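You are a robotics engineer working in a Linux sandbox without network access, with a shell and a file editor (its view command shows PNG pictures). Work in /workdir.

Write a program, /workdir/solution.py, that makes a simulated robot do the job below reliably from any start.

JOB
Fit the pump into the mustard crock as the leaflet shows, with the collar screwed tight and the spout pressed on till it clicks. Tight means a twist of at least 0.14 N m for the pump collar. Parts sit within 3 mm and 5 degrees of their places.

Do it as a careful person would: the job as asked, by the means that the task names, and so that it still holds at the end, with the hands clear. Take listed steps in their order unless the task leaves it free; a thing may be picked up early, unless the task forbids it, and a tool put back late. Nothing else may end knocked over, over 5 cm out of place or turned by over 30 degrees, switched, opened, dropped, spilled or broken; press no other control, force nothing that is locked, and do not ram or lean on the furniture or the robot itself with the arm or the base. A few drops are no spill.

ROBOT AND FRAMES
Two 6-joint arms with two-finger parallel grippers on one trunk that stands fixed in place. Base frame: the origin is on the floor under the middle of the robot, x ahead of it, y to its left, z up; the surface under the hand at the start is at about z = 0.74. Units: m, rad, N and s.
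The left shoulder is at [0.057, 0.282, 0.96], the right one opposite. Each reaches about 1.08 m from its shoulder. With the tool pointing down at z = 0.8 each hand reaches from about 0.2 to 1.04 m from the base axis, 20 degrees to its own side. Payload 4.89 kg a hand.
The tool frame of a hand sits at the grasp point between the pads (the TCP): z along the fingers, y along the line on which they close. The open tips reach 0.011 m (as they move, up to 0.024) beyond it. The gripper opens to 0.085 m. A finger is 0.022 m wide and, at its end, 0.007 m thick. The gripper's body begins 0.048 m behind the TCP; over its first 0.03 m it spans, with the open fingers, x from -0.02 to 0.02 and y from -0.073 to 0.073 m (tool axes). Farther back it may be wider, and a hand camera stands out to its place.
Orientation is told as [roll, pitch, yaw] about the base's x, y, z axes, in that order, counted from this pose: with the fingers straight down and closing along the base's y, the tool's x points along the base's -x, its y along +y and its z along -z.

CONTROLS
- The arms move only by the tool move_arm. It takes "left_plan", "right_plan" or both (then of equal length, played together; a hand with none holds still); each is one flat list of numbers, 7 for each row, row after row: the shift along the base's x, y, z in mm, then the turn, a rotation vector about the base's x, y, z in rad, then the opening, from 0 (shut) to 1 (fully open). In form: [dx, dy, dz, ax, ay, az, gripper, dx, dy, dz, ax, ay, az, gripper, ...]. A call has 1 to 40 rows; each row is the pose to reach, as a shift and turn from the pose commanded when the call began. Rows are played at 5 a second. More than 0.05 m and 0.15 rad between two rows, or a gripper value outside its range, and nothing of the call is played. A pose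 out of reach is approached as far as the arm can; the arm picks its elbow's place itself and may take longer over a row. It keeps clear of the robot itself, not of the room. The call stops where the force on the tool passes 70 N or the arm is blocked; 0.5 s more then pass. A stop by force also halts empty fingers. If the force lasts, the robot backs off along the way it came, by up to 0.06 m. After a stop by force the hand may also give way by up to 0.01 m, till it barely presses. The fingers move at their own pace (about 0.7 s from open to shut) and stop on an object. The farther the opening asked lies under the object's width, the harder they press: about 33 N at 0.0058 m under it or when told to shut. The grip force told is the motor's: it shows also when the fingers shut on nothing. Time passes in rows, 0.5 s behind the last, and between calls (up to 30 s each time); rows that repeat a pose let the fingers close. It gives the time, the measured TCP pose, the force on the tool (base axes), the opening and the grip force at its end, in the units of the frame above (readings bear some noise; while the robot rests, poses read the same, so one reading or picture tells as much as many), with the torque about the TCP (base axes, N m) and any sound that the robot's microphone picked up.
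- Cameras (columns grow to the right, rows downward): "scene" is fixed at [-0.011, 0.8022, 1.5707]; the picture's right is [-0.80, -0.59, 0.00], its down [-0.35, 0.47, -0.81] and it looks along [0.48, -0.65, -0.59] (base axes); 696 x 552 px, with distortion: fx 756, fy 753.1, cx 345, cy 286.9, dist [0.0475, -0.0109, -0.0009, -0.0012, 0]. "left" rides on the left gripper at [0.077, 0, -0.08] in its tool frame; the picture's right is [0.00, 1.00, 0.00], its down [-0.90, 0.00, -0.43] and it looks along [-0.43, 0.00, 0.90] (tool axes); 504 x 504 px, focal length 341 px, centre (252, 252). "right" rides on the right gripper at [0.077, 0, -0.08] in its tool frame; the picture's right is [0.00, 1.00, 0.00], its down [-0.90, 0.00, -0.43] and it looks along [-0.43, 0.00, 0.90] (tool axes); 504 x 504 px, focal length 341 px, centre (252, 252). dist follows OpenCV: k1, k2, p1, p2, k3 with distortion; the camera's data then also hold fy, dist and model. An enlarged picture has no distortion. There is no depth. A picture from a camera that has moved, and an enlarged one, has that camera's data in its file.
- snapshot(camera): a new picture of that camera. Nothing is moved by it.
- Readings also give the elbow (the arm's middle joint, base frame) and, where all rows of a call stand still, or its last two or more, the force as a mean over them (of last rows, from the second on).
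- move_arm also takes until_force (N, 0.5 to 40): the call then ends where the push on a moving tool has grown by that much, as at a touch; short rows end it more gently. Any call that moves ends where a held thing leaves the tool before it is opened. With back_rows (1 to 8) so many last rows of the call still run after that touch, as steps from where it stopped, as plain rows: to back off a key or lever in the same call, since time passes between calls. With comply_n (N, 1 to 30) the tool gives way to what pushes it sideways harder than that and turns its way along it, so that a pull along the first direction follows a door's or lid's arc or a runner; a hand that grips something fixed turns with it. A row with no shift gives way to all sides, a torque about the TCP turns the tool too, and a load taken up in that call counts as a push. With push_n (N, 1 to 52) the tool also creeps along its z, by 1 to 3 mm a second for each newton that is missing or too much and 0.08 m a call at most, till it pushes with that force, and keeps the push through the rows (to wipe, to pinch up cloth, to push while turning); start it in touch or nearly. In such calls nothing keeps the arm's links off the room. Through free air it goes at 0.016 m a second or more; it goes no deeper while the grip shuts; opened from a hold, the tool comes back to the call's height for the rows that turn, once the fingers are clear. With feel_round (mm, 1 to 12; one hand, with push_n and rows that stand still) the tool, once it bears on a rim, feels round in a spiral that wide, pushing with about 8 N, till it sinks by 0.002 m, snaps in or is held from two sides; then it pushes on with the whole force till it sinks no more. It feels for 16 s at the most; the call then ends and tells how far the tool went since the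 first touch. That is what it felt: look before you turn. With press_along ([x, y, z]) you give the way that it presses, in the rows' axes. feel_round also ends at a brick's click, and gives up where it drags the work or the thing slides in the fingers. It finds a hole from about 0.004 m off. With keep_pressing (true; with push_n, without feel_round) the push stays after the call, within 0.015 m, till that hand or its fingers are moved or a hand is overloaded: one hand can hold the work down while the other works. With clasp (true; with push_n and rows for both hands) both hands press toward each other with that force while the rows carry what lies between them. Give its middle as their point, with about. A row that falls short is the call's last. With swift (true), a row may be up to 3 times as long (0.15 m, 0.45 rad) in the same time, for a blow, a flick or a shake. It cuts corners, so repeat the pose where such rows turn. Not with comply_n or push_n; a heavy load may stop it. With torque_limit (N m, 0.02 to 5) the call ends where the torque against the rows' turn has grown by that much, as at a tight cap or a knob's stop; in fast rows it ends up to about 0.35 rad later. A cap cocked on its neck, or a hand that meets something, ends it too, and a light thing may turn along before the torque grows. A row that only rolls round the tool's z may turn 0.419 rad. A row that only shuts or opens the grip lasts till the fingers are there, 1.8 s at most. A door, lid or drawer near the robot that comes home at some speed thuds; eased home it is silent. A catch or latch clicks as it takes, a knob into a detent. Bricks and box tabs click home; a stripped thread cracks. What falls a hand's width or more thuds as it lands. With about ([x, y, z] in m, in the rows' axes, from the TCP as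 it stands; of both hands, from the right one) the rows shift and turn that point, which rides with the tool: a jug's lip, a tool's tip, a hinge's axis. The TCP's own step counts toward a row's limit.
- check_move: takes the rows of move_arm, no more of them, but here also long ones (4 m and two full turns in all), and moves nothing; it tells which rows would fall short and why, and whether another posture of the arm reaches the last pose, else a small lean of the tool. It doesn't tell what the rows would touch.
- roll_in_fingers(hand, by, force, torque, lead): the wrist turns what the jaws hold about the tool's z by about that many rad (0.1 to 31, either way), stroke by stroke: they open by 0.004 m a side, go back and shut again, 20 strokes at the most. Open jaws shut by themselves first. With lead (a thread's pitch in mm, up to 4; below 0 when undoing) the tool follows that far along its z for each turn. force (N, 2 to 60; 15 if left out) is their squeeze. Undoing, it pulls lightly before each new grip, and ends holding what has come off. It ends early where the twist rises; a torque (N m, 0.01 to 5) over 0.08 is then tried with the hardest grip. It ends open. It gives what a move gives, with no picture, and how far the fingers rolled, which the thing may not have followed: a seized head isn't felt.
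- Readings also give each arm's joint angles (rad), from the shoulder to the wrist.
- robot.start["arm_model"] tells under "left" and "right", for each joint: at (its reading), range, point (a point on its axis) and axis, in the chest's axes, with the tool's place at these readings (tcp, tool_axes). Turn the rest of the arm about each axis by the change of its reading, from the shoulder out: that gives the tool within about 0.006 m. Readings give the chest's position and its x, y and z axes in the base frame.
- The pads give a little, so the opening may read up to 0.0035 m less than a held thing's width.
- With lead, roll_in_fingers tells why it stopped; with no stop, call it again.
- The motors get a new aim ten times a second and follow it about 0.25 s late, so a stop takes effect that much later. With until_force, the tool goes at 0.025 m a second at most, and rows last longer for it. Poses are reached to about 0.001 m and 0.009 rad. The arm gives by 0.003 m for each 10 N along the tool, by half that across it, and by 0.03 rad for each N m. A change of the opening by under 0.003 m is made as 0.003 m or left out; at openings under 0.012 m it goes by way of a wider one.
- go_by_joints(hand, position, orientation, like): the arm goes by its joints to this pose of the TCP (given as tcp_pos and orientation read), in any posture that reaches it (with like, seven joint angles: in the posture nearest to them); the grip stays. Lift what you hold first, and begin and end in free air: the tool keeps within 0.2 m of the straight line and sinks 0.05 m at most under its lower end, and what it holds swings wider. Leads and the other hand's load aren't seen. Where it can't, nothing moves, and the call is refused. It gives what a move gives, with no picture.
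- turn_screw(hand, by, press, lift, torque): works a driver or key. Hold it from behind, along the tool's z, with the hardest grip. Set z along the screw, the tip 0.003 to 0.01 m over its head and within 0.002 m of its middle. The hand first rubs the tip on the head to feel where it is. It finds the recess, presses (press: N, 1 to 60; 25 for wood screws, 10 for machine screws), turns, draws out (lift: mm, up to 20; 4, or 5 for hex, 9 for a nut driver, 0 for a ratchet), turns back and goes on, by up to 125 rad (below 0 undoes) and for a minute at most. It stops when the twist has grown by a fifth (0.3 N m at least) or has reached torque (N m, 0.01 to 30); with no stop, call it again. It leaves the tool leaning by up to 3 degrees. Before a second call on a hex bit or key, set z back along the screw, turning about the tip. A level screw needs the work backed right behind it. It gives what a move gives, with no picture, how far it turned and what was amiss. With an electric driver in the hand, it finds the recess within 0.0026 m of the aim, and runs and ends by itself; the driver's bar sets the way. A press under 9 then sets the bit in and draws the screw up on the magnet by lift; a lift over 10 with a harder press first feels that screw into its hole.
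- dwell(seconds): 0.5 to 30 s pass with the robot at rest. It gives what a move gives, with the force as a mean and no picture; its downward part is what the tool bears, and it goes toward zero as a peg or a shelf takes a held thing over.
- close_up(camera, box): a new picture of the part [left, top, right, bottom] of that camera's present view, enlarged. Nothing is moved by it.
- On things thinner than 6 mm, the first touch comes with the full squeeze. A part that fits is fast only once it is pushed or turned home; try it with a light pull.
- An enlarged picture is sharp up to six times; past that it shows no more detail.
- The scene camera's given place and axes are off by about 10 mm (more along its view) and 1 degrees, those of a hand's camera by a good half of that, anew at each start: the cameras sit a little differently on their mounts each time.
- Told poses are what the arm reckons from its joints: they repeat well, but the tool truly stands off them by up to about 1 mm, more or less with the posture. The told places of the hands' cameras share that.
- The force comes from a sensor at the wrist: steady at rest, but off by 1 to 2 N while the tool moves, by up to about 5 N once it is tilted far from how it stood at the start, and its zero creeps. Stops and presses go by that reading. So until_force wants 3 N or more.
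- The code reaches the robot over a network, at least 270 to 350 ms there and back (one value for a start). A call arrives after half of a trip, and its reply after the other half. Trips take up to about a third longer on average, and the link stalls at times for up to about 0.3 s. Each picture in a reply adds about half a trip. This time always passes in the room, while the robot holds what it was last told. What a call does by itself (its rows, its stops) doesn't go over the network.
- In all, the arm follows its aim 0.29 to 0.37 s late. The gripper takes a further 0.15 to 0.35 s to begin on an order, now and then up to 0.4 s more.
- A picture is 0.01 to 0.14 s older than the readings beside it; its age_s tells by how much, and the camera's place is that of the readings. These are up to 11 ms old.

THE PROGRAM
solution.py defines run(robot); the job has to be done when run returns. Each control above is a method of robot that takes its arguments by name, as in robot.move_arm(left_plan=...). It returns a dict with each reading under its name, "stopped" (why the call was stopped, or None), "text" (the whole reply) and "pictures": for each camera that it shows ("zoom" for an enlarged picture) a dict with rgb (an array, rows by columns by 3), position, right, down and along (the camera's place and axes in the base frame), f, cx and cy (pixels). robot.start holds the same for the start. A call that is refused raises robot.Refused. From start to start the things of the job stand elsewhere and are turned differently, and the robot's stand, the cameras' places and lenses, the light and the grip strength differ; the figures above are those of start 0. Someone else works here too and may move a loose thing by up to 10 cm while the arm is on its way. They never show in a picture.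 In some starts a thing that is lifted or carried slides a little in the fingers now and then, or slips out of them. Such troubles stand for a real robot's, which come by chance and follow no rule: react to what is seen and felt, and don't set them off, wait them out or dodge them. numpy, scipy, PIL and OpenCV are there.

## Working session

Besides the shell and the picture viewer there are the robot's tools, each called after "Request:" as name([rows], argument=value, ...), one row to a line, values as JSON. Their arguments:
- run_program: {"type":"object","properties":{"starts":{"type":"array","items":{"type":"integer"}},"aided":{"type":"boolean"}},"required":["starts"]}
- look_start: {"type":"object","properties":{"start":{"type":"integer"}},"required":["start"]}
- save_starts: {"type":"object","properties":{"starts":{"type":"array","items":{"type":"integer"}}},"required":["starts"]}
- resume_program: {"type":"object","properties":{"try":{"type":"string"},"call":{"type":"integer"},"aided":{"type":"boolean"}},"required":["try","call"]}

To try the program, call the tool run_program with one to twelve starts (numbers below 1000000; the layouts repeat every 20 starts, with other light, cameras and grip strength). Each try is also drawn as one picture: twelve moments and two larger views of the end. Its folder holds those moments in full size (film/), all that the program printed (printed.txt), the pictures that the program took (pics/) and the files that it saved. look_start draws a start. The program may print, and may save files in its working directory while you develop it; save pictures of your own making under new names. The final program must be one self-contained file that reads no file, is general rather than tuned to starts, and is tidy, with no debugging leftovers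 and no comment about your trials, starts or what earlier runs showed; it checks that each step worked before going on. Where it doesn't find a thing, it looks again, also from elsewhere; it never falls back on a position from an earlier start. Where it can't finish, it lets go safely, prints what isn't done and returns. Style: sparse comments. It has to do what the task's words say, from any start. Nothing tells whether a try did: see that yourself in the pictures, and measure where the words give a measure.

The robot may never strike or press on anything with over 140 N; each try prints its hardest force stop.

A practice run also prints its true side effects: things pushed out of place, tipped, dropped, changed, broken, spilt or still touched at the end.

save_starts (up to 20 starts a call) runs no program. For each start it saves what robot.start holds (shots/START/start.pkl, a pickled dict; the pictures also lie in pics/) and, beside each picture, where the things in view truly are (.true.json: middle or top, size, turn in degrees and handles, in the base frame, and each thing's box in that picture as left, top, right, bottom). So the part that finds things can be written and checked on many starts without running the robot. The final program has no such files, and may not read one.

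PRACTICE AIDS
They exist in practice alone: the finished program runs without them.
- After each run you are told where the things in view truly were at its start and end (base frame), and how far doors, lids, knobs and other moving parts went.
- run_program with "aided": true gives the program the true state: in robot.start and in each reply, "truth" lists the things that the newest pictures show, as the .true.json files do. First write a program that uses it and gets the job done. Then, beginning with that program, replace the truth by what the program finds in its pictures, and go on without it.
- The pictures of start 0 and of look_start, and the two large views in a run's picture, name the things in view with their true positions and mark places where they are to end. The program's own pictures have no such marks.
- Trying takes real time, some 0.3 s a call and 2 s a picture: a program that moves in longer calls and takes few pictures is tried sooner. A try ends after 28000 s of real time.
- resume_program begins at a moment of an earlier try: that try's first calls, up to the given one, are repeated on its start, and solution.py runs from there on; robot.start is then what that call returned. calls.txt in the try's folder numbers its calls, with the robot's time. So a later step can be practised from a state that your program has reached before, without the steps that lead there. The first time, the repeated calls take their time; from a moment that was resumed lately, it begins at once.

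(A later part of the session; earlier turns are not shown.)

```bash
cd /workdir; ls; wc -l src/*.py dev/*.py; cat runs/014_start3/log.txt | head -100; ls runs/014_start3
```

```text
__pycache__
dev
pics
runs
shots
solution.py
src
start0
  102 src/a_geom.py
  175 src/b_solids.py
   52 src/c_models.py
  151 src/d_view.py
   92 src/e_fit.py
  145 src/f_find.py
   65 src/k_chain.py
   72 src/m_arms.py
   86 src/n_room.py
   51 src/o_survey.py
  112 src/p_plan.py
  376 src/q_job.py
   55 dev/base.py
   47 dev/cal.py
   17 dev/collect.py
   19 dev/dims.py
   19 dev/dims2.py
   13 dev/ev.py
   23 dev/grid.py
   76 dev/hooks.py
   45 dev/lib.py
   11 dev/mont.py
   16 dev/t1.py
   12 dev/t2.py
   10 dev/t3.py
   20 dev/t4.py
   14 dev/tf.py
 1876 total
found crock err [-0.1  0.3  0.6] tilt 0.0/0
found barrel err [-0.2  0.8  0.6] tilt 0.0/0
found ball err [-0.7  0.6  0.1] tilt 0.0/0
found plunger err [-0.4  1.   0.1] tilt 0.0/0
found collar err [ 0.3 -0.1  0.6] tilt 0.0/0
found spout err [-0.8  0.3  0.1] tilt 0.0/0 yaw -0.3
plan barrel left w31 open 51 pick lean 0 x [-1.  0.  0.] z [ 0.  0. -1.] place lean 0 x [-1. -0.  0.] z [ 0.  0. -1.] 0.8s
  glance o0 barrel m0.68 e0.75 err [-0.8  0.1  0.6] tilt 0.2/0
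  glance o1 barrel m0.69 e0.75 err [-1.   0.3  1.1] tilt 0.1/0
  grasp None gap 30.8
  measure o2 held barrel 2 m0.71 e0.80 moved [-0.1 -0.5  0.1] 0.0 off [ 1.1  0.4 33.6] err [-0.7 -0.8  0.9] tilt 0.3/0 | crock e0.85 err [-0.6 -0.   1.4] t
  measure o4 held barrel 2 m0.72 e0.83 moved [-0.1 -0.1  0.3] 0.0 off [ 0.1 -1.3  7.3] err [-0.4 -0.4  0.7] tilt 0.3/0 | crock e0.83 err [-0.5 -0.3  1.4] t
   [115] stop left stopped in row 26 (left hand): the force on the to None [ 591.5 -115.2  895.9] [-0.1, 0.2, -0.5] -0.01
  insert None
  measure o6 seat barrel 2 m0.00 e0.85 moved [ 0.5 -0.5 -1. ] 0.4 off [ 1.1 -0.6 -1.5] err [-0.1 -0.6  0.8] tilt 0.4/0 | crock e0.76 err [-1.1 -0.1  2. ] t
>> barrel: it is not in its seat; trying again
located barrel None err [153.6 123.9 -69.6] tilt 86.5/0 [745.4   8.9 758.3]
plan none barrel 0.0s
>> barrel: there is no way to take it; trying again
located barrel None err [155.4  57.9 -23.7] tilt 174.9/0 [747.2 -57.1 804.2]
plan none barrel 0.0s
>> barrel: there is no way to take it; trying again
located barrel None err [156.6  70.2 -58.1] tilt 81.0/0 [748.8 -44.9 769.9]
plan none barrel 0.0s
>> barrel: there is no way to take it; trying again
located barrel None err [156.1  61.3 -33. ] tilt 174.2/0 [747.9 -53.6 794.9]
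plan none barrel 0.0s
>> barrel: there is no way to take it; trying again
located barrel None err [156.   61.2 -33.7] tilt 173.6/0 [747.8 -53.7 794.2]
plan none barrel 0.0s
>> barrel: there is no way to take it; trying again
located barrel None err [156.2  70.9 -57.1] tilt 81.1/0 [748.4 -44.2 770.9]
plan none barrel 0.0s
>> barrel: there is no way to take it; trying again
located barrel None err [155.8  61.1 -33.6] tilt 174.5/0 [747.7 -53.7 794.3]
plan none barrel 0.0s
>> barrel: there is no way to take it; trying again
located barrel None err [156.2  70.9 -56.6] tilt 81.1/0 [748.4 -44.2 771.4]
plan none barrel 0.0s
>> barrel: there is no way to take it; trying again
located barrel None err [156.   60.9 -33.2] tilt 174.3/0 [747.8 -53.9 794.7]
plan none barrel 0.0s
>> barrel: there is no way to take it; trying again
== fit barrel the barrel would not go in at 348 s
>> Stopped: the barrel would not go in. Not done: fit the barrel, fit the ball, fit the plunger, fit the collar, screw the collar tight, fit the spout, press the spout on
calls.txt
film
film.png
log.txt
o000.jpg
o001.jpg
o002.jpg
o003.jpg
o004.jpg
o005.jpg
o006.jpg
o007.jpg
pics
printed.txt
solution.py
```

```bash
cd /workdir; cat src/a_geom.py src/b_solids.py src/c_models.py src/d_view.py
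```

```text
"""Fits the pump into the mustard crock: barrel, ball, plunger, collar, spout."""
import copy
import functools
import itertools

import cv2
import numpy as np
from scipy import ndimage
from scipy.spatial.transform import Rotation

MM = 0.001
DEG = np.pi / 180
UP = np.array([0.0, 0.0, 1.0])
FINGERS_DOWN = np.diag([-1.0, 1.0, -1.0])
FULL_GAP = 0.085
TABLE_Z = 0.74
MOST_ROWS = 40
PICTURE, FOCAL = 504, 341
WRIST_RADIUS = 0.075
SIDES = {'left': 1, 'right': -1}
CAMERA_AT = np.array([0.077, 0.0, -0.08])
CAMERA_TILT = 25.47 * DEG


class GiveUp(Exception):
    """A step cannot be finished."""


# ---------------------------------------------------------------- poses

def turn(vector):
    return Rotation.from_rotvec(vector).as_matrix()


def turn_of(matrix):
    return Rotation.from_matrix(matrix).as_rotvec()


def yawed(angle):
    return turn(UP * angle)


def unit(vector):
    return vector / (np.linalg.norm(vector, axis=-1, keepdims=True) + 1e-12)


def wrapped(angle):
    return (angle + np.pi) % (2 * np.pi) - np.pi


def heading(vector):
    return np.arctan2(vector[1], vector[0])


def swing(start, end):
    """Rotation vector of the shortest turn from one direction to another."""
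    axis = np.cross(start, end)
    angle = np.arctan2(np.linalg.norm(axis), start @ end)
    if np.linalg.norm(axis) < 1e-9:
        axis = np.cross(start, [0.6, 0.8, 0.01])
    return unit(axis) * angle


def frame(position=(0, 0, 0), axes=np.eye(3)):
    pose = np.eye(4)
    pose[:3, :3], pose[:3, 3] = axes, position
    return pose


def inverse(pose):
    return frame(-pose[:3, :3].T @ pose[:3, 3], pose[:3, :3].T)


def placed(pose, points):
    return np.asarray(points) @ pose[:3, :3].T + pose[:3, 3]


def shifted(pose, shift):
    return frame(pose[:3, 3] + shift, pose[:3, :3])


def twisted(pose, twist, pivot):
    """The pose shifted by twist[:3] and turned by twist[3:] about the pivot."""
    spin = turn(twist[3:])
    return frame(pivot + spin @ (pose[:3, 3] - pivot) + twist[:3], spin @ pose[:3, :3])


def tilt_of(pose):
    return np.arccos(np.clip(pose[2, 2], -1, 1))


def tool_axes(yaw, pitch=0.0):
    return yawed(yaw) @ turn([0, pitch, 0]) @ FINGERS_DOWN


MOUNT = frame(CAMERA_AT, turn([0, -CAMERA_TILT, 0]) @ yawed(np.pi / 2))


def viewpoint(target, distance, azimuth, elevation):
    """The tool pose from which the hand's camera looks straight at the target (angles in degrees)."""
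    axes = tool_axes(azimuth * DEG, (elevation - 90) * DEG + CAMERA_TILT)
    return frame(target - axes @ (distance * MOUNT[:3, 2] + CAMERA_AT), axes)


# ---------------------------------------------------------------- solids

class Lathe:
    """A turned solid. The profile runs from bottom to top in mm: (r, z), with a third
    entry where the corner shows as a line."""

    def __init__(self, profile, colour=None, place=np.eye(4)):
        self.colour, self.place = colour, place
        self.r, self.z = np.array([corner[:2] for corner in profile], float).T * MM
        self.dr, self.dz = np.diff(self.r), np.diff(self.z)
        self.length = np.hypot(self.dr, self.dz)
        self.normal = np.c_[self.dz, -self.dr] / self.length[:, None]
        steps = np.clip(self.r / 9, 1.5 * MM, 4 * MM)
        counts = np.ceil(2 * np.pi * self.r / steps).astype(int)[1:-1]
        self.ring = np.repeat(np.arange(1, len(profile) - 1), counts)
        self.ring_angle = np.concatenate([(np.arange(n) + 0.5) * 2 * np.pi / n for n in counts])
        self.marked = np.array([len(corner) > 2 for corner in profile])[self.ring]
        counts = np.where(self.dz > 0, self.length // steps[1:], 0).astype(int)
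        self.flank = np.repeat(np.arange(len(counts)), counts)
        self.flank_at = np.concatenate([(np.arange(n) + 0.5) / max(n, 1) for n in counts])
        area = np.cumsum((self.r[1:] + self.r[:-1]) * self.length)
        count = int(np.pi * area[-1] / (2.5 * steps.max()) ** 2) + 8
        spot = np.interp((np.arange(count) + 0.5) / count * area[-1], np.r_[0, area], np.arange(len(profile)))
        face, angle = spot.astype(int), np.arange(count) * 2.39996
        self.skin = placed(place, self.on_face(face, spot - face, angle))

    @staticmethod
    def spun(r, z, angle):
        return np.stack([r * np.cos(angle), r * np.sin(angle), z], -1)

    def on_face(self, face, part, angle):
        return self.spun(self.r[face] + part * self.dr[face], self.z[face] + part * self.dz[face], angle)

    def edges(self, eye):
        """Points, tangents and outward normals of the lines seen from eye, and which are outline."""
        eye = placed(inverse(self.place), eye)
        points = self.spun(self.r[self.ring], self.z[self.ring], self.ring_angle)
        normals = [self.spun(*self.normal[self.ring - k].T, self.ring_angle) for k in (0, 1)]
        facing = [np.sum(normal * (eye - points), 1) > 0 for normal in normals]
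        outline = facing[0] != facing[1]
        keep = outline | (self.marked & facing[0])
        tangents = self.spun(1.0, 0 * self.ring_angle, self.ring_angle + np.pi / 2)
        found = [(points[keep], tangents[keep], unit(sum(normals))[keep], outline[keep])]
        face = self.flank
        cosine = (self.r[face] + (eye[2] - self.z[face]) * self.dr[face] / self.dz[face]) / (np.hypot(*eye[:2]) + 1e-9)
        keep = np.abs(cosine) < 0.98
        face = face[keep]
        for side in (1, -1):
            angle = heading(eye) + side * np.arccos(cosine[keep])
            found.append((self.on_face(face, self.flank_at[keep], angle),
                          unit(self.spun(self.dr[face], self.dz[face], angle)),
                          self.spun(*self.normal[face].T, angle), np.ones(len(face), bool)))
        points, tangents, normals, outline = (np.concatenate(column) for column in zip(*found))
        axes = self.place[:3, :3].T
        return placed(self.place, points), tangents @ axes, normals @ axes, outline

    def hides(self, points, eye):
        back = inverse(self.place)
        start = placed(back, points)
        ray = placed(back, eye) - start
        rise = np.where(np.abs(ray[:, 2:]) < 1e-4, 1e-4, ray[:, 2:])
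        t0, t1 = (self.z[:-1] - start[:, 2:]) / rise, self.dz / rise
        x0, y0 = start[:, :1] + t0 * ray[:, :1], start[:, 1:2] + t0 * ray[:, 1:2]
        x1, y1 = t1 * ray[:, :1], t1 * ray[:, 1:2]
        a = x1 * x1 + y1 * y1 - self.dr ** 2 + 1e-18
        b = x0 * x1 + y0 * y1 - self.r[:-1] * self.dr
        square = b * b - a * (x0 * x0 + y0 * y0 - self.r[:-1] ** 2)
        hit = np.zeros(len(start), bool)
        for side in (1, -1):
            s = (side * np.sqrt(np.abs(square)) - b) / a
            t = t0 + s * t1
            hit |= ((square > 0) & (s >= 0) & (s <= 1) & (t > 0) & (t < 1)).any(1)
        return hit

    def distance(self, points):
        """Distance to the solid, taken as a stack of filled cylinders."""
        local = placed(inverse(self.place), points)
        wall = self.dz > 0
        out = np.hypot(local[:, :1], local[:, 1:2]) - np.maximum(self.r[:-1], self.r[1:])[wall]
        over = np.abs(local[:, 2:] - (self.z[:-1] + self.dz / 2)[wall]) - self.dz[wall] / 2
        return (np.hypot(out.clip(0), over.clip(0)) + np.maximum(out, over).clip(None, 0)).min(1)


class Box:
    """A block given by its spans in mm; lines are the (start, end) pairs that are fitted to pictures."""

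    colour = None

    def __init__(self, x, y, z, lines=(), place=np.eye(4)):
        spans = np.sort(np.array([x, y, z], float), 1) * MM
        self.place = place @ frame(spans.mean(1))
        self.half = np.ptp(spans, axis=1) / 2
        ticks = [np.linspace(-half, half, min(int(half / (4 * MM)) + 2, 12)) for half in self.half]
        grid = np.stack(np.meshgrid(*ticks), -1).reshape(-1, 3)
        self.skin = placed(self.place, grid[(np.abs(grid) > self.half - 1e-6).any(1)])
        self.lines = [placed(place, np.array(line) * MM) for line in lines]

    def edges(self, eye):
        found = [(np.zeros((0, 3)), np.zeros((0, 3)))]
        for start, end in self.lines:
            count = int(np.linalg.norm(end - start) / (5 * MM))
            found.append((np.linspace(start, end, count), np.tile(unit(end - start), (count, 1))))
        points, tangents = (np.concatenate(column) for column in zip(*found))
        normals = np.cross(tangents, self.place[:3, 2])
        far = np.sum(normals * (eye - points), 1) < 0
        return points[far], tangents[far], normals[far], far[far]

    def hides(self, points, eye):
        back = inverse(self.place)
        start = placed(back, points)
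        ray = placed(back, eye) - start + 1e-12
        low, high = (-self.half - start) / ray, (self.half - start) / ray
        before_lens = 1 - 0.025 / np.linalg.norm(ray, axis=1)
        return np.minimum(low, high).max(1).clip(0) < np.minimum(np.maximum(low, high).min(1), before_lens)

    def distance(self, points):
        out = np.abs(placed(inverse(self.place), points)) - self.half
        return np.linalg.norm(out.clip(0), axis=1) + out.max(1).clip(None, 0)


class Shape:
    def __init__(self, *solids):
        self.solids = solids
        self.skin = np.concatenate([solid.skin for solid in solids])
        self.middle = (self.skin.min(0) + self.skin.max(0)) / 2
        self.radius = np.linalg.norm(self.skin - self.middle, axis=1).max() + 3 * MM


class Body:
    """A shape at a pose in the base frame."""

    def __init__(self, shape, pose):
        self.shape, self.pose = shape, pose
        self.middle = placed(pose, shape.middle)

    def skin(self):
        return placed(self.pose, self.shape.skin)

    def hides(self, points, eye):
        hidden = np.zeros(len(points), bool)
        near = np.linalg.norm(np.cross(unit(points - eye), self.middle - eye), axis=1) < self.shape.radius
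        if near.any():
            back = inverse(self.pose)
            points, eye = placed(back, points[near]), placed(back, eye)
            hidden[near] = np.any([solid.hides(points, eye) for solid in self.shape.solids], 0)
        return hidden

    def distance(self, points, cap=0.05):
        points = points[np.linalg.norm(points - self.middle, axis=1) < self.shape.radius + cap]
        if not len(points):
            return cap
        points = placed(inverse(self.pose), points)
        return min(cap, *(solid.distance(points).min() for solid in self.shape.solids))

    def edges(self, eye, others=()):
        """Points, tangents, normals and outline flags of the lines that nothing hides from eye."""
        local = placed(inverse(self.pose), eye)
        points, tangents, normals, outline = (
            np.concatenate(column) for column in zip(*(solid.edges(local) for solid in self.shape.solids)))
        axes = self.pose[:3, :3].T
        points, tangents, normals = placed(self.pose, points), tangents @ axes, normals @ axes
        keep = self.shows(points + 0.15 * MM * normals, eye, others)
        return points[keep], tangents[keep], normals[keep], outline[keep]

    def shows(self, points, eye, others):
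        return ~np.any([body.hides(points, eye) for body in (self, *others)], 0)


def tube(start, end, radius, colour):
    start, end = np.array(start, float), np.array(end, float)
    length = np.linalg.norm(end - start)
    place = frame(start * MM, turn(swing(UP, unit(end - start))))
    return Lathe([(0, 0), (radius, 0), (radius, length), (0, length)], colour, place)


def tip_reach(gap):
    """How far the finger tips reach beyond the TCP at this opening."""
    return np.sqrt(0.05715 ** 2 - (gap / 2 - 0.0049) ** 2) - 0.033


@functools.lru_cache(None)
def hand_shape(gap):
    half, tip = gap / 2 / MM, tip_reach(gap) / MM
    boxes = [Box((-20, 20), (-42, 42), (-100, -49)), Box((-57, -31), (-15, 15), (-123, -83)),
             Box((62, 98), (-14, 14), (-118, -83)), Lathe([(0, -210), (39, -210), (39, -100), (0, -100)])]
    for side in (1, -1):
        boxes += [Box((-11, 11), (side * half, side * (half + 7)), (tip - 38, tip)),
                  Box((-9, 9), (side * (half + 7), side * (half + 14)), (tip - 40, tip - 6)),
                  Box((-19, 19), (side * half, side * (half + 33)), (tip - 62, tip - 38)),
                  Box((-19, 19), (side * half / 2, side * (63 + half * 0.3)), (-96, tip - 62))]
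    return Shape(*boxes)


def board_shape():
    corners = np.array([(120, -270), (120, 270), (-120, 270), (-120, -270)], float)
    lines = []
    for start, end in zip(corners, np.roll(corners, -1, 0)):
        inset = 25 * unit(end - start)
        lines.append(([*(start + inset), -1], [*(end - inset), -1]))
    return Shape(Box((-120, 120), (-270, 270), (-12, -1), lines))


# The board's origin is the middle of its top, with x toward the leaflet behind it.
BOARD_THICKNESS = 12 * MM
CUP_SEAT = np.array([-60, 140, 7]) * MM
BOARD = board_shape()
STANDS = Shape(Box((24, 76), (124, 176), (0, 50)), Box((-43, 3), (197, 243), (0, 14)))
CUP = Shape(Lathe([(0, 0), (9.5, 0), (9.5, 9), (0, 9)], place=frame(CUP_SEAT * (1, 1, 0))))
LEAFLET_ROOM = Shape(Box((0, 200), (-340, 340), (0, 305), place=frame((0.127, 0, -0.012), turn([0, 27 * DEG, 0]))))

# Each part's origin is the middle of its foot; the spout's nozzle points along its x.
LINE = True
CROCK = Shape(Lathe([(0, 0), (70, 0), (75.1, 5.2), (75, 78, LINE), (74.6, 80.6), (73.8, 83.4), (72.4, 86.5),
                     (70.5, 89), (66, 91.8), (60, 93.8), (45, 97), (20.5, 100), (20.5, 101.5), (21.7, 103),
                     (21.6, 113.4), (21, 115, LINE), (17.7, 115, LINE), (16.1, 113, LINE), (16.1, 95), (0, 95)]))
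BARREL = Shape(Lathe([(0, 0), (5.5, 0), (7, 1.4), (7, 20), (15.55, 28), (15.55, 91.7), (21.4, 91.7), (21.4, 95.3),
                      (15.3, 95.3), (15.3, 106.6), (14.7, 107.2), (13.1, 107.1, LINE), (13.1, 52), (0, 52)], 'white'))
BALL = Shape(Lathe([(8 * np.sin(a), 8 - 8 * np.cos(a)) for a in np.linspace(0, np.pi, 13)], 'steel'))
PLUNGER = Shape(Lathe([(0, 0), (11, 0), (12, 1), (12, 10.6), (11, 12), (0, 12)], 'black'),
                Lathe([(0, 11), (6, 11), (6, 90.4), (4.6, 92, LINE), (0, 92)]))
COLLAR = Shape(Lathe([(0, 16), (22.5, 16), (22.5, 0, LINE), (27.8, 0), (27.8, 17.5), (26, 20), (20.1, 20),
                      (20.1, 33), (18, 35, LINE), (6.75, 35, LINE), (6.75, 20), (0, 20)], 'black'))
SPOUT = Shape(Lathe([(0, 14), (6.2, 14), (6.2, 2), (8, 0, LINE), (16.1, 0), (16.1, 25), (18.5, 25), (18.5, 28.2),
                     (17.1, 30, LINE), (0, 30)], 'yellow'),
              tube((14, 0, 19), (52, 0, 19), 4.1, 'yellow'), tube((51, 0, 19.5), (62.2, 0, 9.8), 4.1, 'yellow'))


# ---------------------------------------------------------------- pictures

class View:
    """A hand camera's picture with the camera's pose (x right, y down, z along)."""

    def __init__(self, picture, side, tool, mount, hands):
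        self.side, self.tool, self.hands = side, tool, hands
        self.pose = tool @ mount
        self.f, self.centre = picture['f'], np.array([picture['cx'], picture['cy']]) - 0.5
        self.rgb = cv2.GaussianBlur(picture['rgb'].astype(np.float32), (0, 0), 0.8)
        self.size = np.array(self.rgb.shape[1::-1])
        self.layers = {}

    @property
    def eye(self):
        return self.pose[:3, 3]

    def project(self, points):
        local = (points - self.eye) @ self.pose[:3, :3]
        return local[..., :2] / local[..., 2:].clip(0.005) * self.f + self.centre

    def inside(self, pixels, margin=3):
        return ((pixels > margin) & (pixels < self.size - 1 - margin)).all(-1)

    def on_plane(self, pixels, height):
        rays = np.c_[(pixels - self.centre) / self.f, np.ones(len(pixels))] @ self.pose[:3, :3].T
        return self.eye + rays * (height - self.eye[2]) / rays[:, 2:].clip(None, -1e-3)

    def pixel_size(self, point):
        return max((point - self.eye) @ self.pose[:3, 2], 0.02) / self.f

    def lines(self, body, others=()):
        """The body's visible line points, their pixels, outward image normals and outline flags."""
        points, tangents, normals, outline = body.edges(self.eye, (*self.hands, *others))
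        pixels = self.project(points)
        along = unit(self.project(points + 1e-4 * tangents) - pixels)
        across = np.c_[along[:, 1], -along[:, 0]]
        across[np.sum(across * (self.project(points + 1e-4 * normals) - pixels), 1) < 0] *= -1
        keep = self.inside(pixels)
        return points[keep], pixels[keep], across[keep], outline[keep]

    def blue(self):
        if 'blue' not in self.layers:
            red, _, blue = cv2.split(self.rgb)
            self.layers['blue'] = ((blue - red) / (blue + red + 20) / 0.3 + 0.5).clip(0, 1)
        return self.layers['blue']

    def colour(self, name):
        """How much each pixel looks like that stuff, from 0 to 1."""
        if name not in self.layers:
            red, green, blue = cv2.split(np.log(self.rgb + 4))
            light = np.log(self.rgb.mean(2) + 4)
            light -= np.percentile(light, 75)
            if name == 'white':
                found = ramp(red - blue, -0.3, -0.1) * ramp(red - blue, 0.6, 0.35) * ramp(light, -1.1, -0.6)
            elif name == 'black':
                found = ramp(light, -0.4, -0.9) * ramp(red - blue, 0.8, 0.5) * ramp(red - blue, -0.55, -0.3)
            elif name == 'yellow':
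                found = ramp(green - blue - 1.7 * (red - green), 0.15, 0.5) * ramp(red - blue, 0.2, 0.5)
            else:
                found = ramp(self.sparkle(light), 0.012, 0.05)
            self.layers[name] = found.astype(np.float32)
        return self.layers[name]

    def sparkle(self, light):
        """Contrast in all directions at once, as the room's mirror image in the ball has it."""
        scale = 1.1 * MM / self.pixel_size(self.on_plane(self.size[None] / 2, TABLE_Z + 0.03)[0])
        scale = float(np.clip(scale, 1, 12))
        dy, dx = np.gradient(cv2.GaussianBlur(np.exp(light.clip(None, 0.5)), (0, 0), 0.5 * scale) * scale)
        xx, yy, xy = (cv2.GaussianBlur(product, (0, 0), 2.5 * scale) for product in (dx * dx, dy * dy, dx * dy))
        return np.sqrt(((xx + yy) / 2 - np.hypot((xx - yy) / 2, xy)).clip(0))

    def free_of(self, bodies):
        """Mask of the pixels that neither the bodies nor the hands cover."""
        free = np.ones(PICTURE // 4 * PICTURE // 4, bool)
        for body in (*bodies, *self.hands):
            if body not in self.layers:
                pixels = np.argwhere(np.ones((PICTURE // 4,) * 2))[:, ::-1] * 4 + 1.5
                self.layers[body] = body.hides(self.on_plane(pixels, TABLE_Z), self.eye)
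            free &= ~self.layers[body]
        free = cv2.erode(free.reshape(PICTURE // 4, -1).astype(np.float32), np.ones((2, 2)))
        return cv2.resize(free, (PICTURE, PICTURE))

    def grain(self, blur):
        """Thin edges as a field of doubled normal angles; broad streaks cancel out."""
        if blur not in self.layers:
            level = cv2.GaussianBlur(self.rgb.mean(2), (0, 0), 2)[..., None] + 40
            image = self.rgb @ CONTRAST
            dx, dy = (cv2.Sobel(image, cv2.CV_32F, *order) / 4 / level for order in ((1, 0), (0, 1)))
            power = np.sum(dx * dx + dy * dy, 2, keepdims=True)
            field = np.dstack([np.sum(dx * dx - dy * dy, 2), np.sum(2 * dx * dy, 2)]) / (power + 0.15 ** 2)
            field = cv2.GaussianBlur(field, (0, 0), blur) - cv2.GaussianBlur(field, (0, 0), 3 * blur + 3)
            self.layers[blur] = field * np.hypot(1, blur / 1.5)
        return self.layers[blur]

    def edge_offsets(self, pixels, across, reach, bluer=0):
        """Distance to the best edge across each line point, and the edge's weight (0: none).
        With bluer (1 or -1) only edges count that have the board's blue outside or inside."""
        steps = np.arange(-np.ceil(reach) - 1.5, np.ceil(reach) + 1.6, 0.5)
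        along = np.c_[-across[:, 1], across[:, 0]]
        grid = pixels[:, None] + across[:, None] * steps[:, None]
        image = self.blue() if bluer else self.rgb
        profile = sum(sampled(image, (grid + k * along[:, None]).clip(0, PICTURE - 1)) for k in (-1.5, 0, 1.5)) / 3
        change = profile[:, 2:] - profile[:, :-2]
        if bluer:
            strength = (0.3 * bluer * change).clip(0) * (profile.max(1, keepdims=True) > 0.6)
        else:
            strength = np.linalg.norm(change @ CONTRAST, axis=2) / (profile.mean((1, 2))[:, None] + 40)
        left, middle, right = strength[:, :-2], strength[:, 1:-1], strength[:, 2:]
        weight = ((middle >= left) & (middle > right)) * middle ** 2 / (middle ** 2 + 0.03 ** 2)
        best = np.argmax(weight * middle ** 0.3 * np.exp(-(steps[2:-2] / reach) ** 2), 1)
        left, middle, right, weight = (a[np.arange(len(best)), best] for a in (left, middle, right, weight))
        fine = (0.25 * (left - right) / np.minimum(left - 2 * middle + right, -1e-9)).clip(-0.25, 0.25)
        return steps[2:-2][best] + fine, weight


# Brightness and two colour differences; colour counts more, as shadows and wood grain have little.
CONTRAST = np.array([[1 / 3, 1 / 3, 1 / 3], [0.7, 0, -0.7], [-0.7, 1.4, -0.7]], np.float32).T


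def ramp(value, zero, one):
    return ((value - zero) / (one - zero)).clip(0, 1)


def sampled(image, pixels):
    """The image at a two-dimensional array of pixels; zero outside of it."""
    return cv2.remap(image, pixels.astype(np.float32), None, cv2.INTER_LINEAR)


def doubled(across):
    return np.c_[across[:, 0] ** 2 - across[:, 1] ** 2, 2 * across[:, 0] * across[:, 1]]


def edge_equations(view, body, others, reach, by_blue=False):
    """For each line point: its place, the way in which a shift moves it across its line in the
    picture, the offset (m) of the edge found there, and a robust weight."""
    points, pixels, across, outline = view.lines(body, others)
    if len(points) < 4:
        return np.zeros((0, 3)), np.zeros((0, 3)), np.zeros(0), np.zeros(0), np.zeros(0)
    scale = view.pixel_size(body.middle)
    reach = float(np.clip(reach / scale, 1.5, 40))
    offset, weight = view.edge_offsets(pixels, across, reach, by_blue * (-1 if body.shape is BOARD else 1))
    depth = (points - view.eye) @ view.pose[:3, 2]
    slope = np.c_[across * view.f, -np.sum(across * (pixels - view.centre), 1)] / depth[:, None]
    return points, scale * slope @ view.pose[:3, :3].T, scale * offset, weight / (1 + (2.5 * offset / reach) ** 2), outline


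def twist_rows(points, slope, pivot):
    return np.c_[slope, np.cross(points - pivot, slope)]
```

```bash
cd /workdir; cat src/e_fit.py src/f_find.py src/k_chain.py src/m_arms.py
```

```text
# ---------------------------------------------------------------- fitting shapes to pictures

VIEW_SLACK = np.array([0.3 * MM] * 3 + [0.03 * DEG] * 3)
SURE = 0.52
SWELL = 0.15 * MM
MOUNT_SLACK = np.array([8 * MM] * 3 + [0.8 * DEG] * 3)


def adjust(views, bodies, slacks, reaches, others=(), mounts=None, by_blue=False):
    """Lays the bodies' lines on the pictures' edges. A slack tells how far a body may be from its
    given pose (shift, then turn). Each view's pose gives a little, and with mounts, so do those."""
    sides = sorted(mounts or ())
    slack = np.concatenate([*slacks, *[VIEW_SLACK] * len(views), *[MOUNT_SLACK] * len(sides)])
    state = np.zeros(len(slack))
    blocks = state.reshape(-1, 6)
    bases = [view.tool @ mounts[view.side] if sides else view.pose for view in views]
    for view, base in zip(views, bases):
        view.pose = base
    for reach in reaches:
        matrix, vector = np.diag(slack ** -2.0), -state / slack ** 2
        for v, view in enumerate(views):
            for b, body in enumerate(bodies):
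                around = [other for other in (*bodies, *others) if other is not body]
                points, slope, offset, weight, outline = edge_equations(view, body, around, reach * MM, by_blue)
                rows = np.zeros((len(points), len(blocks), 6))
                rows[:, b] = twist_rows(points, slope, body.middle)
                camera = -twist_rows(placed(inverse(view.pose), points), slope @ view.pose[:3, :3], 0)
                rows[:, len(bodies) + v] = camera
                if sides:
                    rows[:, sides.index(view.side) - len(sides)] = camera
                rows = rows.reshape(len(points), len(slack))
                weight = weight / np.hypot(0.25 * MM, 0.6 * view.pixel_size(body.middle)) ** 2
                # An outline may look a little swollen all round; that says nothing about its distance.
                swell = weight * outline
                weighted = rows.T * weight - np.outer(swell @ rows, swell) / (swell.sum() + SWELL ** -2)
                matrix += weighted @ rows
                vector += weighted @ offset
        step = np.linalg.solve(matrix, vector)
        state += step
        bodies = [Body(body.shape, twisted(body.pose, twist, body.middle))
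                  for body, twist in zip(bodies, step.reshape(-1, 6))]
        for v, view in enumerate(views):
            shared = blocks[sides.index(view.side) - len(sides)] if sides else np.zeros(6)
            view.pose = bases[v] @ motion(shared) @ motion(blocks[len(bodies) + v])
    for side in sides:
        mounts[side] = mounts[side] @ motion(blocks[sides.index(side) - len(sides)])
    return bodies


def motion(twist):
    return frame(twist[:3], turn(twist[3:]))


def edge_share(views, body, others):
    """The share of the body's visible lines that lie on edges in the pictures."""
    found = total = 0
    for view in views:
        _, pixels, across, _ = view.lines(body, others)
        if len(pixels) >= 4:
            reach = 1.2 + 0.5 * MM / view.pixel_size(body.middle)
            offset, weight = view.edge_offsets(pixels, across, 2 * reach)
            found, total = found + np.sum(weight * (np.abs(offset) < reach)), total + len(pixels)
    return found / (total + 5)


def colour_share(views, colour, points, others):
    """How well each of a two-dimensional array of points has the colour in the pictures that show it."""
    found = total = 0
    for view in views:
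        free = view.free_of(others)
        both = sampled(np.dstack([free * view.colour(colour), free]), view.project(points))
        found, total = found + both[..., 0], total + both[..., 1]
    return found / (total + 0.3)


def fitted(views, body, slack, reaches, others):
    """Fits one body and leaves the views' poses as they are."""
    return adjust([copy.copy(view) for view in views], [body], [slack], reaches, others)[0]


def best_shift(views, body, shifts, others):
    """Of the shifted bodies, the one whose lines run best along edges, after its score."""
    score, count = np.zeros(len(shifts)), 5
    for view in views:
        points, _, across, _ = view.lines(body, others)
        if len(points):
            grain = view.grain(max(1.5, round(1.2 * MM / view.pixel_size(body.middle))))
            score += np.sum(sampled(grain, view.project(points + shifts[:, None])) * doubled(across), (1, 2))
            count += len(points)
    return score.max() / count, Body(body.shape, shifted(body.pose, shifts[score.argmax()]))


# ---------------------------------------------------------------- the parts

class Grip:
    """A part's pose in the tool's frame, and the width that the jaws close on."""

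    def __init__(self, pose, width, contact):
        self.pose, self.width, self.contact = pose, width, contact


def grips(point, width, lean, depth, forward=0, turns=range(0, 360, 15), axis=UP):
    """Grips across a round length of a part (mm, degrees). The tool leans away from that axis; the
    point lies that deep behind the finger tips, and that far forward on the pads."""
    point, width, axis = np.array(point) * MM, width * MM, np.array(axis, float)
    found = []
    for angle, sign in itertools.product(turns, (1, -1) if lean % 180 else (1,)):
        closing = turn(axis * angle * DEG) @ (0, 1, 0)
        along = turn(closing * sign * lean * DEG) @ -axis
        contact = point - forward * MM * unit(along * (along @ axis) - axis)
        tool = frame(contact - (tip_reach(width) - depth * MM) * along,
                     np.column_stack([np.cross(closing, along), closing, along]))
        found.append(Grip(inverse(tool), width, point))
    return found


class Part:
    """A loose part. Rests are the (roll, pitch) in degrees in which it may lie about. It goes in at
    the top of its guide and that deep below it, and may be let go up to leeway short of that (mm)."""

    def __init__(self, name, shape, guide, depth, leeway, rests, grips):
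        self.name, self.shape, self.guide, self.grips = name, shape, guide, grips
        self.depth, self.leeway = depth * MM, leeway * MM
        coloured = [solid for solid in shape.solids if solid.colour]
        self.colour = coloured[0].colour
        points = np.concatenate([solid.skin for solid in coloured])
        self.spots = points[::len(points) // 40 + 1]
        self.rests = []
        for roll, pitch in rests:
            yaws = [0] if shape is not SPOUT and pitch % 180 == 0 else np.arange(0, 360, 7.5)
            self.rests.append(Rotation.from_euler('xyz', [(roll, pitch, yaw) for yaw in yaws], True).as_matrix())

    def slack(self, shift, height, tilt, yaw=0):
        spin = [1e-3] * 3 if self.shape is BALL else [tilt, tilt, max(tilt, yaw)]
        return np.r_[np.array([shift, shift, height]) * MM, np.array(spin) * DEG]


BESIDE_NOZZLE = (0, 15, -15, 30, -30, 180, 165, 195, 150, 210)
PARTS = {part.name: part for part in (
    Part('barrel', BARREL, 'crock', 91.7, 36, [(0, 0), (0, 85), (0, 180)],
         grips((0, 0, 102.5), 30.6, 0, 5) + grips((0, 0, 103), 30.6, 20, 4.5, 4)
         + grips((0, 0, 76), 31, 90, 11) + grips((0, 0, 72), 31, 70, 9, 2)),
    Part('ball', BALL, 'barrel', 0, 3, [(0, 0)], grips((0, 0, 8), 16, 0, 4.7) + grips((0, 0, 8), 16, 25, 3.5, 7)),
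    Part('plunger', PLUNGER, 'barrel', 55, 25, [(0, 0), (0, 94), (0, 180)],
         grips((0, 0, 82), 12, 0, 14) + grips((0, 0, 80), 12, 25, 10) + grips((0, 0, 82), 12, 55, 3.6, -7)
         + grips((0, 0, 79), 12, 72, 3.6, -6) + grips((0, 0, 73), 12, 90, 4.6)),
    Part('collar', COLLAR, 'plunger', 56.3, 7, [(0, 0), (0, 90), (0, 180), (0, 20)],
         grips((0, 0, 11), 55, 0, 7) + grips((0, 0, 13), 55, 22, 6, 2) + grips((0, 0, 14), 55, 45, 8)
         + grips((0, 0, 12), 55, 70, 10)),
    Part('spout', SPOUT, 'plunger', 13, 5,
         [(0, 0), (180, 0), (86, 10), (-86, 10), (40, 5), (-40, 5), (0, 30), (0, -30)],
         grips((0, 0, 26.6), 36.5, 0, 15, 0, BESIDE_NOZZLE) + grips((0, 0, 26.6), 36.5, 25, 10, 0, BESIDE_NOZZLE)
         + grips((35, 0, 19), 8.2, 90, 4, 0, range(0, 180, 10), (1, 0, 0))))}


# ---------------------------------------------------------------- finding a part

def square_grid(reach, step):
    ticks = np.arange(-reach, reach + step / 2, step)
    return np.array([(x, y, 0) for x in ticks for y in ticks])


def likely_places(part, views, room, count=4):
    """Where the pictures agree best on the part's colour."""
    board = room.things['board'].pose
    grid = np.stack(np.meshgrid(np.arange(-0.36, 0.2, 0.004), np.arange(-0.5, 0.5, 0.004), [0]), -1)[:, :, 0]
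    grid = placed(board, grid) * (1, 1, 0)
    size = np.ptp(part.spots, axis=0)
    heights = room.table_z + np.arange(0.006, size.max() + BOARD_THICKNESS, 0.008 + size.max() / 20)
    score = sum(colour_share(views, part.colour, grid + UP * z, room.blockers(part.name)) ** 3 for z in heights)
    score = cv2.GaussianBlur(score, (0, 0), size.min() / 0.016)
    score *= 1 - 0.8 * (placed(inverse(board), grid)[..., 0] > 0.14)
    peaks = (score == ndimage.maximum_filter(score, 9)) & (score > 0.05)
    return grid[peaks][np.argsort(-score[peaks])[:count]]


def poses_at(part, place, views, room):
    """The resting poses near the place that suit the pictures best."""
    others = room.occluders(part.name)
    shifts, nudges, ranked = square_grid(0.012, 0.004), square_grid(0.004, 0.002), []
    levels = {room.level_at(place + shift, part) for shift in square_grid(0.02, 0.02)}
    for rest, level in itertools.product(part.rests, levels):
        poses = [frame(place - (axes @ part.spots.mean(0)) * (1, 1, 0)
                       + UP * (level - (part.shape.skin @ axes[2]).min()), axes) for axes in rest]
        points = np.array([placed(pose, part.spots) for pose in poses])[:, None] + shifts[:, None]
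        shares = colour_share(views, part.colour, points.reshape(len(poses), -1, 3), room.blockers(part.name))
        shares = shares.reshape(points.shape[:3]).mean(2)
        scored = []
        for k in np.argsort(-shares.max(1))[:None if part.shape is PLUNGER else 4]:
            body = Body(part.shape, shifted(poses[k], shifts[shares[k].argmax()]))
            score, body = best_shift(views, body, nudges, others)
            scored.append((score + 0.3 * shares[k].max(), body))
        ranked.append(max(scored, key=first))
    return [body for _, body in sorted(ranked, key=first, reverse=True)[:4]]


def first(pair):
    return pair[0]


def match(part, body, views, room):
    """How surely the pictures show the part there, from 0 to 1."""
    inner = placed(body.pose, 0.8 * part.spots + 0.2 * part.spots.mean(0))
    colour = colour_share(views, part.colour, inner[None], room.blockers(part.name)).mean()
    return np.sqrt(colour * edge_share(views, body, room.occluders(part.name)))


def settled(part, body, room):
    """An upright part stands level on what is under it; a round part's y is laid level."""
    pose = body.pose.copy()
    level = room.level_at(pose[:3, 3], part)
    if tilt_of(pose) < 2.5 * DEG and abs(pose[2, 3] - level) < (9 if part.shape is BALL else 3.5) * MM:
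        pose = frame((*body.middle[:2] - (yawed(heading(pose[:3, 0])) @ part.shape.middle)[:2], level),
                     yawed(heading(pose[:3, 0])))
    if part.shape is not SPOUT:
        pose[:3, :3] = yawed(heading(pose[:3, 2] + (1e-6, 0, 0))) @ turn([0, tilt_of(pose), 0])
    return Body(part.shape, pose)


def find(part, views, room):
    """The part as the pictures show it, or None."""
    found = [(SURE, None)]
    for place in likely_places(part, views, room):
        spot = place + UP * (room.table_z + 0.02)
        near = [view for view in views if view.inside(view.project(spot), 10)
                and room.things['crock'].shows(spot[None], view.eye, view.hands)[0]]
        near = sorted(near, key=lambda view: view.pixel_size(spot))[:6]
        for body in poses_at(part, place, near, room) if len(near) > 1 else ():
            slack = part.slack(5, 0.1 if part.shape is BALL else 3, 6)
            body = fitted(near, body, slack, (5, 4, 3, 2.5, 2, 1.5), room.occluders(part.name))
            found.append((match(part, body, near, room), body))
        if max(found, key=first)[0] > 0.75:
            break
    body = max(found, key=first)[1]
    return body and settled(part, body, room)


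# ---------------------------------------------------------------- arms

class Chain:
    """Kinematics of one arm, for trying out paths before they are run."""

    def __init__(self, model, chest):
        self.live = [i for i, axis in enumerate(model['axis']) if any(axis)]
        self.zero = np.array(model['at'])[self.live]
        self.limits = np.array(model['range'])[self.live]
        self.points = placed(chest, np.array(model['point'])[self.live])
        self.axes = unit(np.array(model['axis'])[self.live] @ chest[:3, :3].T)
        self.tool = chest @ frame(model['tcp'], turn(turn_of(np.array(model['tool_axes']).T)))

    def forward(self, joints):
        spins = turn(self.axes * (joints - self.zero)[:, None])
        pose, points, axes = np.eye(4), [], []
        for spin, point, axis in zip(spins, self.points, self.axes):
            points.append(placed(pose, point))
            axes.append(pose[:3, :3] @ axis)
            pose = pose @ frame(point - spin @ point, spin)
        return pose @ self.tool, np.array(points), np.array(axes)

    def follow(self, poses, joints):
        """Joint angles and wrist points along the poses; None if the arm can't follow."""
        wrists = []
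        for goal in poses:
            before = joints
            for _ in range(8):
                pose, points, axes = self.forward(joints)
                error = np.r_[goal[:3, 3] - pose[:3, 3], turn_of(goal[:3, :3] @ pose[:3, :3].T)]
                if np.abs(error).max() < 0.002:
                    break
                jacobian = np.vstack([np.cross(axes, pose[:3, 3] - points).T, axes.T])
                joints = joints + np.linalg.solve(jacobian.T @ jacobian + 1e-5 * np.eye(6), jacobian.T @ error)
            else:
                return None
            room = np.minimum(joints - self.limits[:, 0], self.limits[:, 1] - joints)
            straight = abs(np.sin(joints[4])) < 0.25 or joints[2] < 0.3
            if room.min() < 0.06 or straight or np.abs(joints - before).max() > 0.6:
                return None
            wrists.append(points[3:])
        return joints, np.array(wrists)


def between(start, end, step=0.04, turn_step=0.13, extra_turns=0):
    """Poses on the straight line to end; the roll about the tool's z may go the long way round."""
    shift = end[:3, 3] - start[:3, 3]
    lean = swing(start[:3, 2], end[:3, 2])
    rest = (turn(lean) @ start[:3, :3]).T @ end[:3, :3]
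    roll = heading(rest[:, 0]) + 2 * np.pi * extra_turns
    count = int(max(np.linalg.norm(shift) / step, np.hypot(np.linalg.norm(lean), roll) / turn_step)) + 1
    return [frame(start[:3, 3] + shift * s, turn(lean * s) @ start[:3, :3] @ yawed(roll * s))
            for s in np.arange(1, count + 1) / count]


def rows_of(start, poses, opening):
    rows, last = [], np.zeros(3)
    for pose in poses:
        vector = turn_of(pose[:3, :3] @ start[:3, :3].T)
        last = min((vector + k * 2 * np.pi * unit(vector) for k in (0, -1, 1)),
                   key=lambda option: np.linalg.norm(option - last))
        rows += [*(pose[:3, 3] - start[:3, 3]) / MM, *last, opening]
    return [float(value) for value in rows]


class Arms:
    """The robot's calls, with the newest readings."""

    def __init__(self, robot):
        self.robot, self.reading = robot, robot.start
        chest = frame(robot.start['chest position'], np.array(robot.start['chest axes']).T)
        self.chains = {side: Chain(robot.start['arm_model'][side], chest) for side in SIDES}
        self.sounds = ''
        self.mounts = dict.fromkeys(SIDES, MOUNT)
        self.openings = {side: self.gap(side) for side in SIDES}

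    def call(self, name, **arguments):
        reply = getattr(self.robot, name)(**arguments)
        self.reading = {**self.reading, **reply}
        self.sounds += str(reply.get('heard') or '')
        return reply

    def tool(self, side):
        axes = Rotation.from_euler('xyz', self.reading[side + '_orientation']).as_matrix()
        return frame(self.reading[side + '_tcp_pos'], axes @ FINGERS_DOWN)

    def gap(self, side):
        return float(np.clip(self.reading[side + '_finger_gap'], 0, FULL_GAP))

    def joints(self, side):
        return np.array(self.reading[side + '_joint angles'])[self.chains[side].live]

    def hand(self, side):
        return Body(hand_shape(round(self.gap(side), 3)), self.tool(side))

    def play(self, side, poses, opening=None, **options):
        """Runs the tool through the poses; tells why it stopped early, if it did."""
        if opening is not None:
            self.openings[side] = opening
        start = self.tool(side)
        for row in range(0, len(poses), MOST_ROWS):
            batch = poses[row:row + MOST_ROWS]
            plan = rows_of(start, batch, min(self.openings[side] / FULL_GAP, 1))
            stopped = self.call('move_arm', **{side + '_plan': plan}, **options)['stopped']
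            if stopped:
                return stopped
            start = batch[-1]
        return None

    def line(self, side, goal, step=0.03, **options):
        return self.play(side, between(self.tool(side), goal, step), **options)

    def jaws(self, side, opening):
        self.play(side, [self.tool(side)] * 3, opening)

    def in_reach(self, side, poses):
        stride = len(poses) // (MOST_ROWS - 1) + 1
        plan = rows_of(self.tool(side), poses[stride - 1::stride] + poses[-1:], min(self.openings[side] / FULL_GAP, 1))
        try:
            return 'fall short' not in self.robot.check_move(**{side + '_plan': plan})['text']
        except self.robot.Refused:
            return False

    def look(self, side, points=None):
        """A picture from the hand's camera, enlarged round the points if there are any."""
        if points is None:
            picture = self.call('snapshot', camera=side)['pictures'][side]
        else:
            local = placed(inverse(self.tool(side) @ self.mounts[side]), points)
            pixels = (local[:, :2] / local[:, 2:].clip(0.02) * FOCAL + PICTURE / 2).clip(0, PICTURE)
            half = int(np.clip(np.ptp(pixels, axis=0).max() / 2 + 12, PICTURE / 10, PICTURE / 2))
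            middle = ((pixels.min(0) + pixels.max(0)) / 2).clip(half, PICTURE - half).astype(int)
            box = [int(edge) for edge in (*middle - half, *middle + half)]
            picture = self.call('close_up', camera=side, box=box)['pictures']['zoom']
        return View(picture, side, self.tool(side), self.mounts[side], [self.hand(each) for each in SIDES])
```

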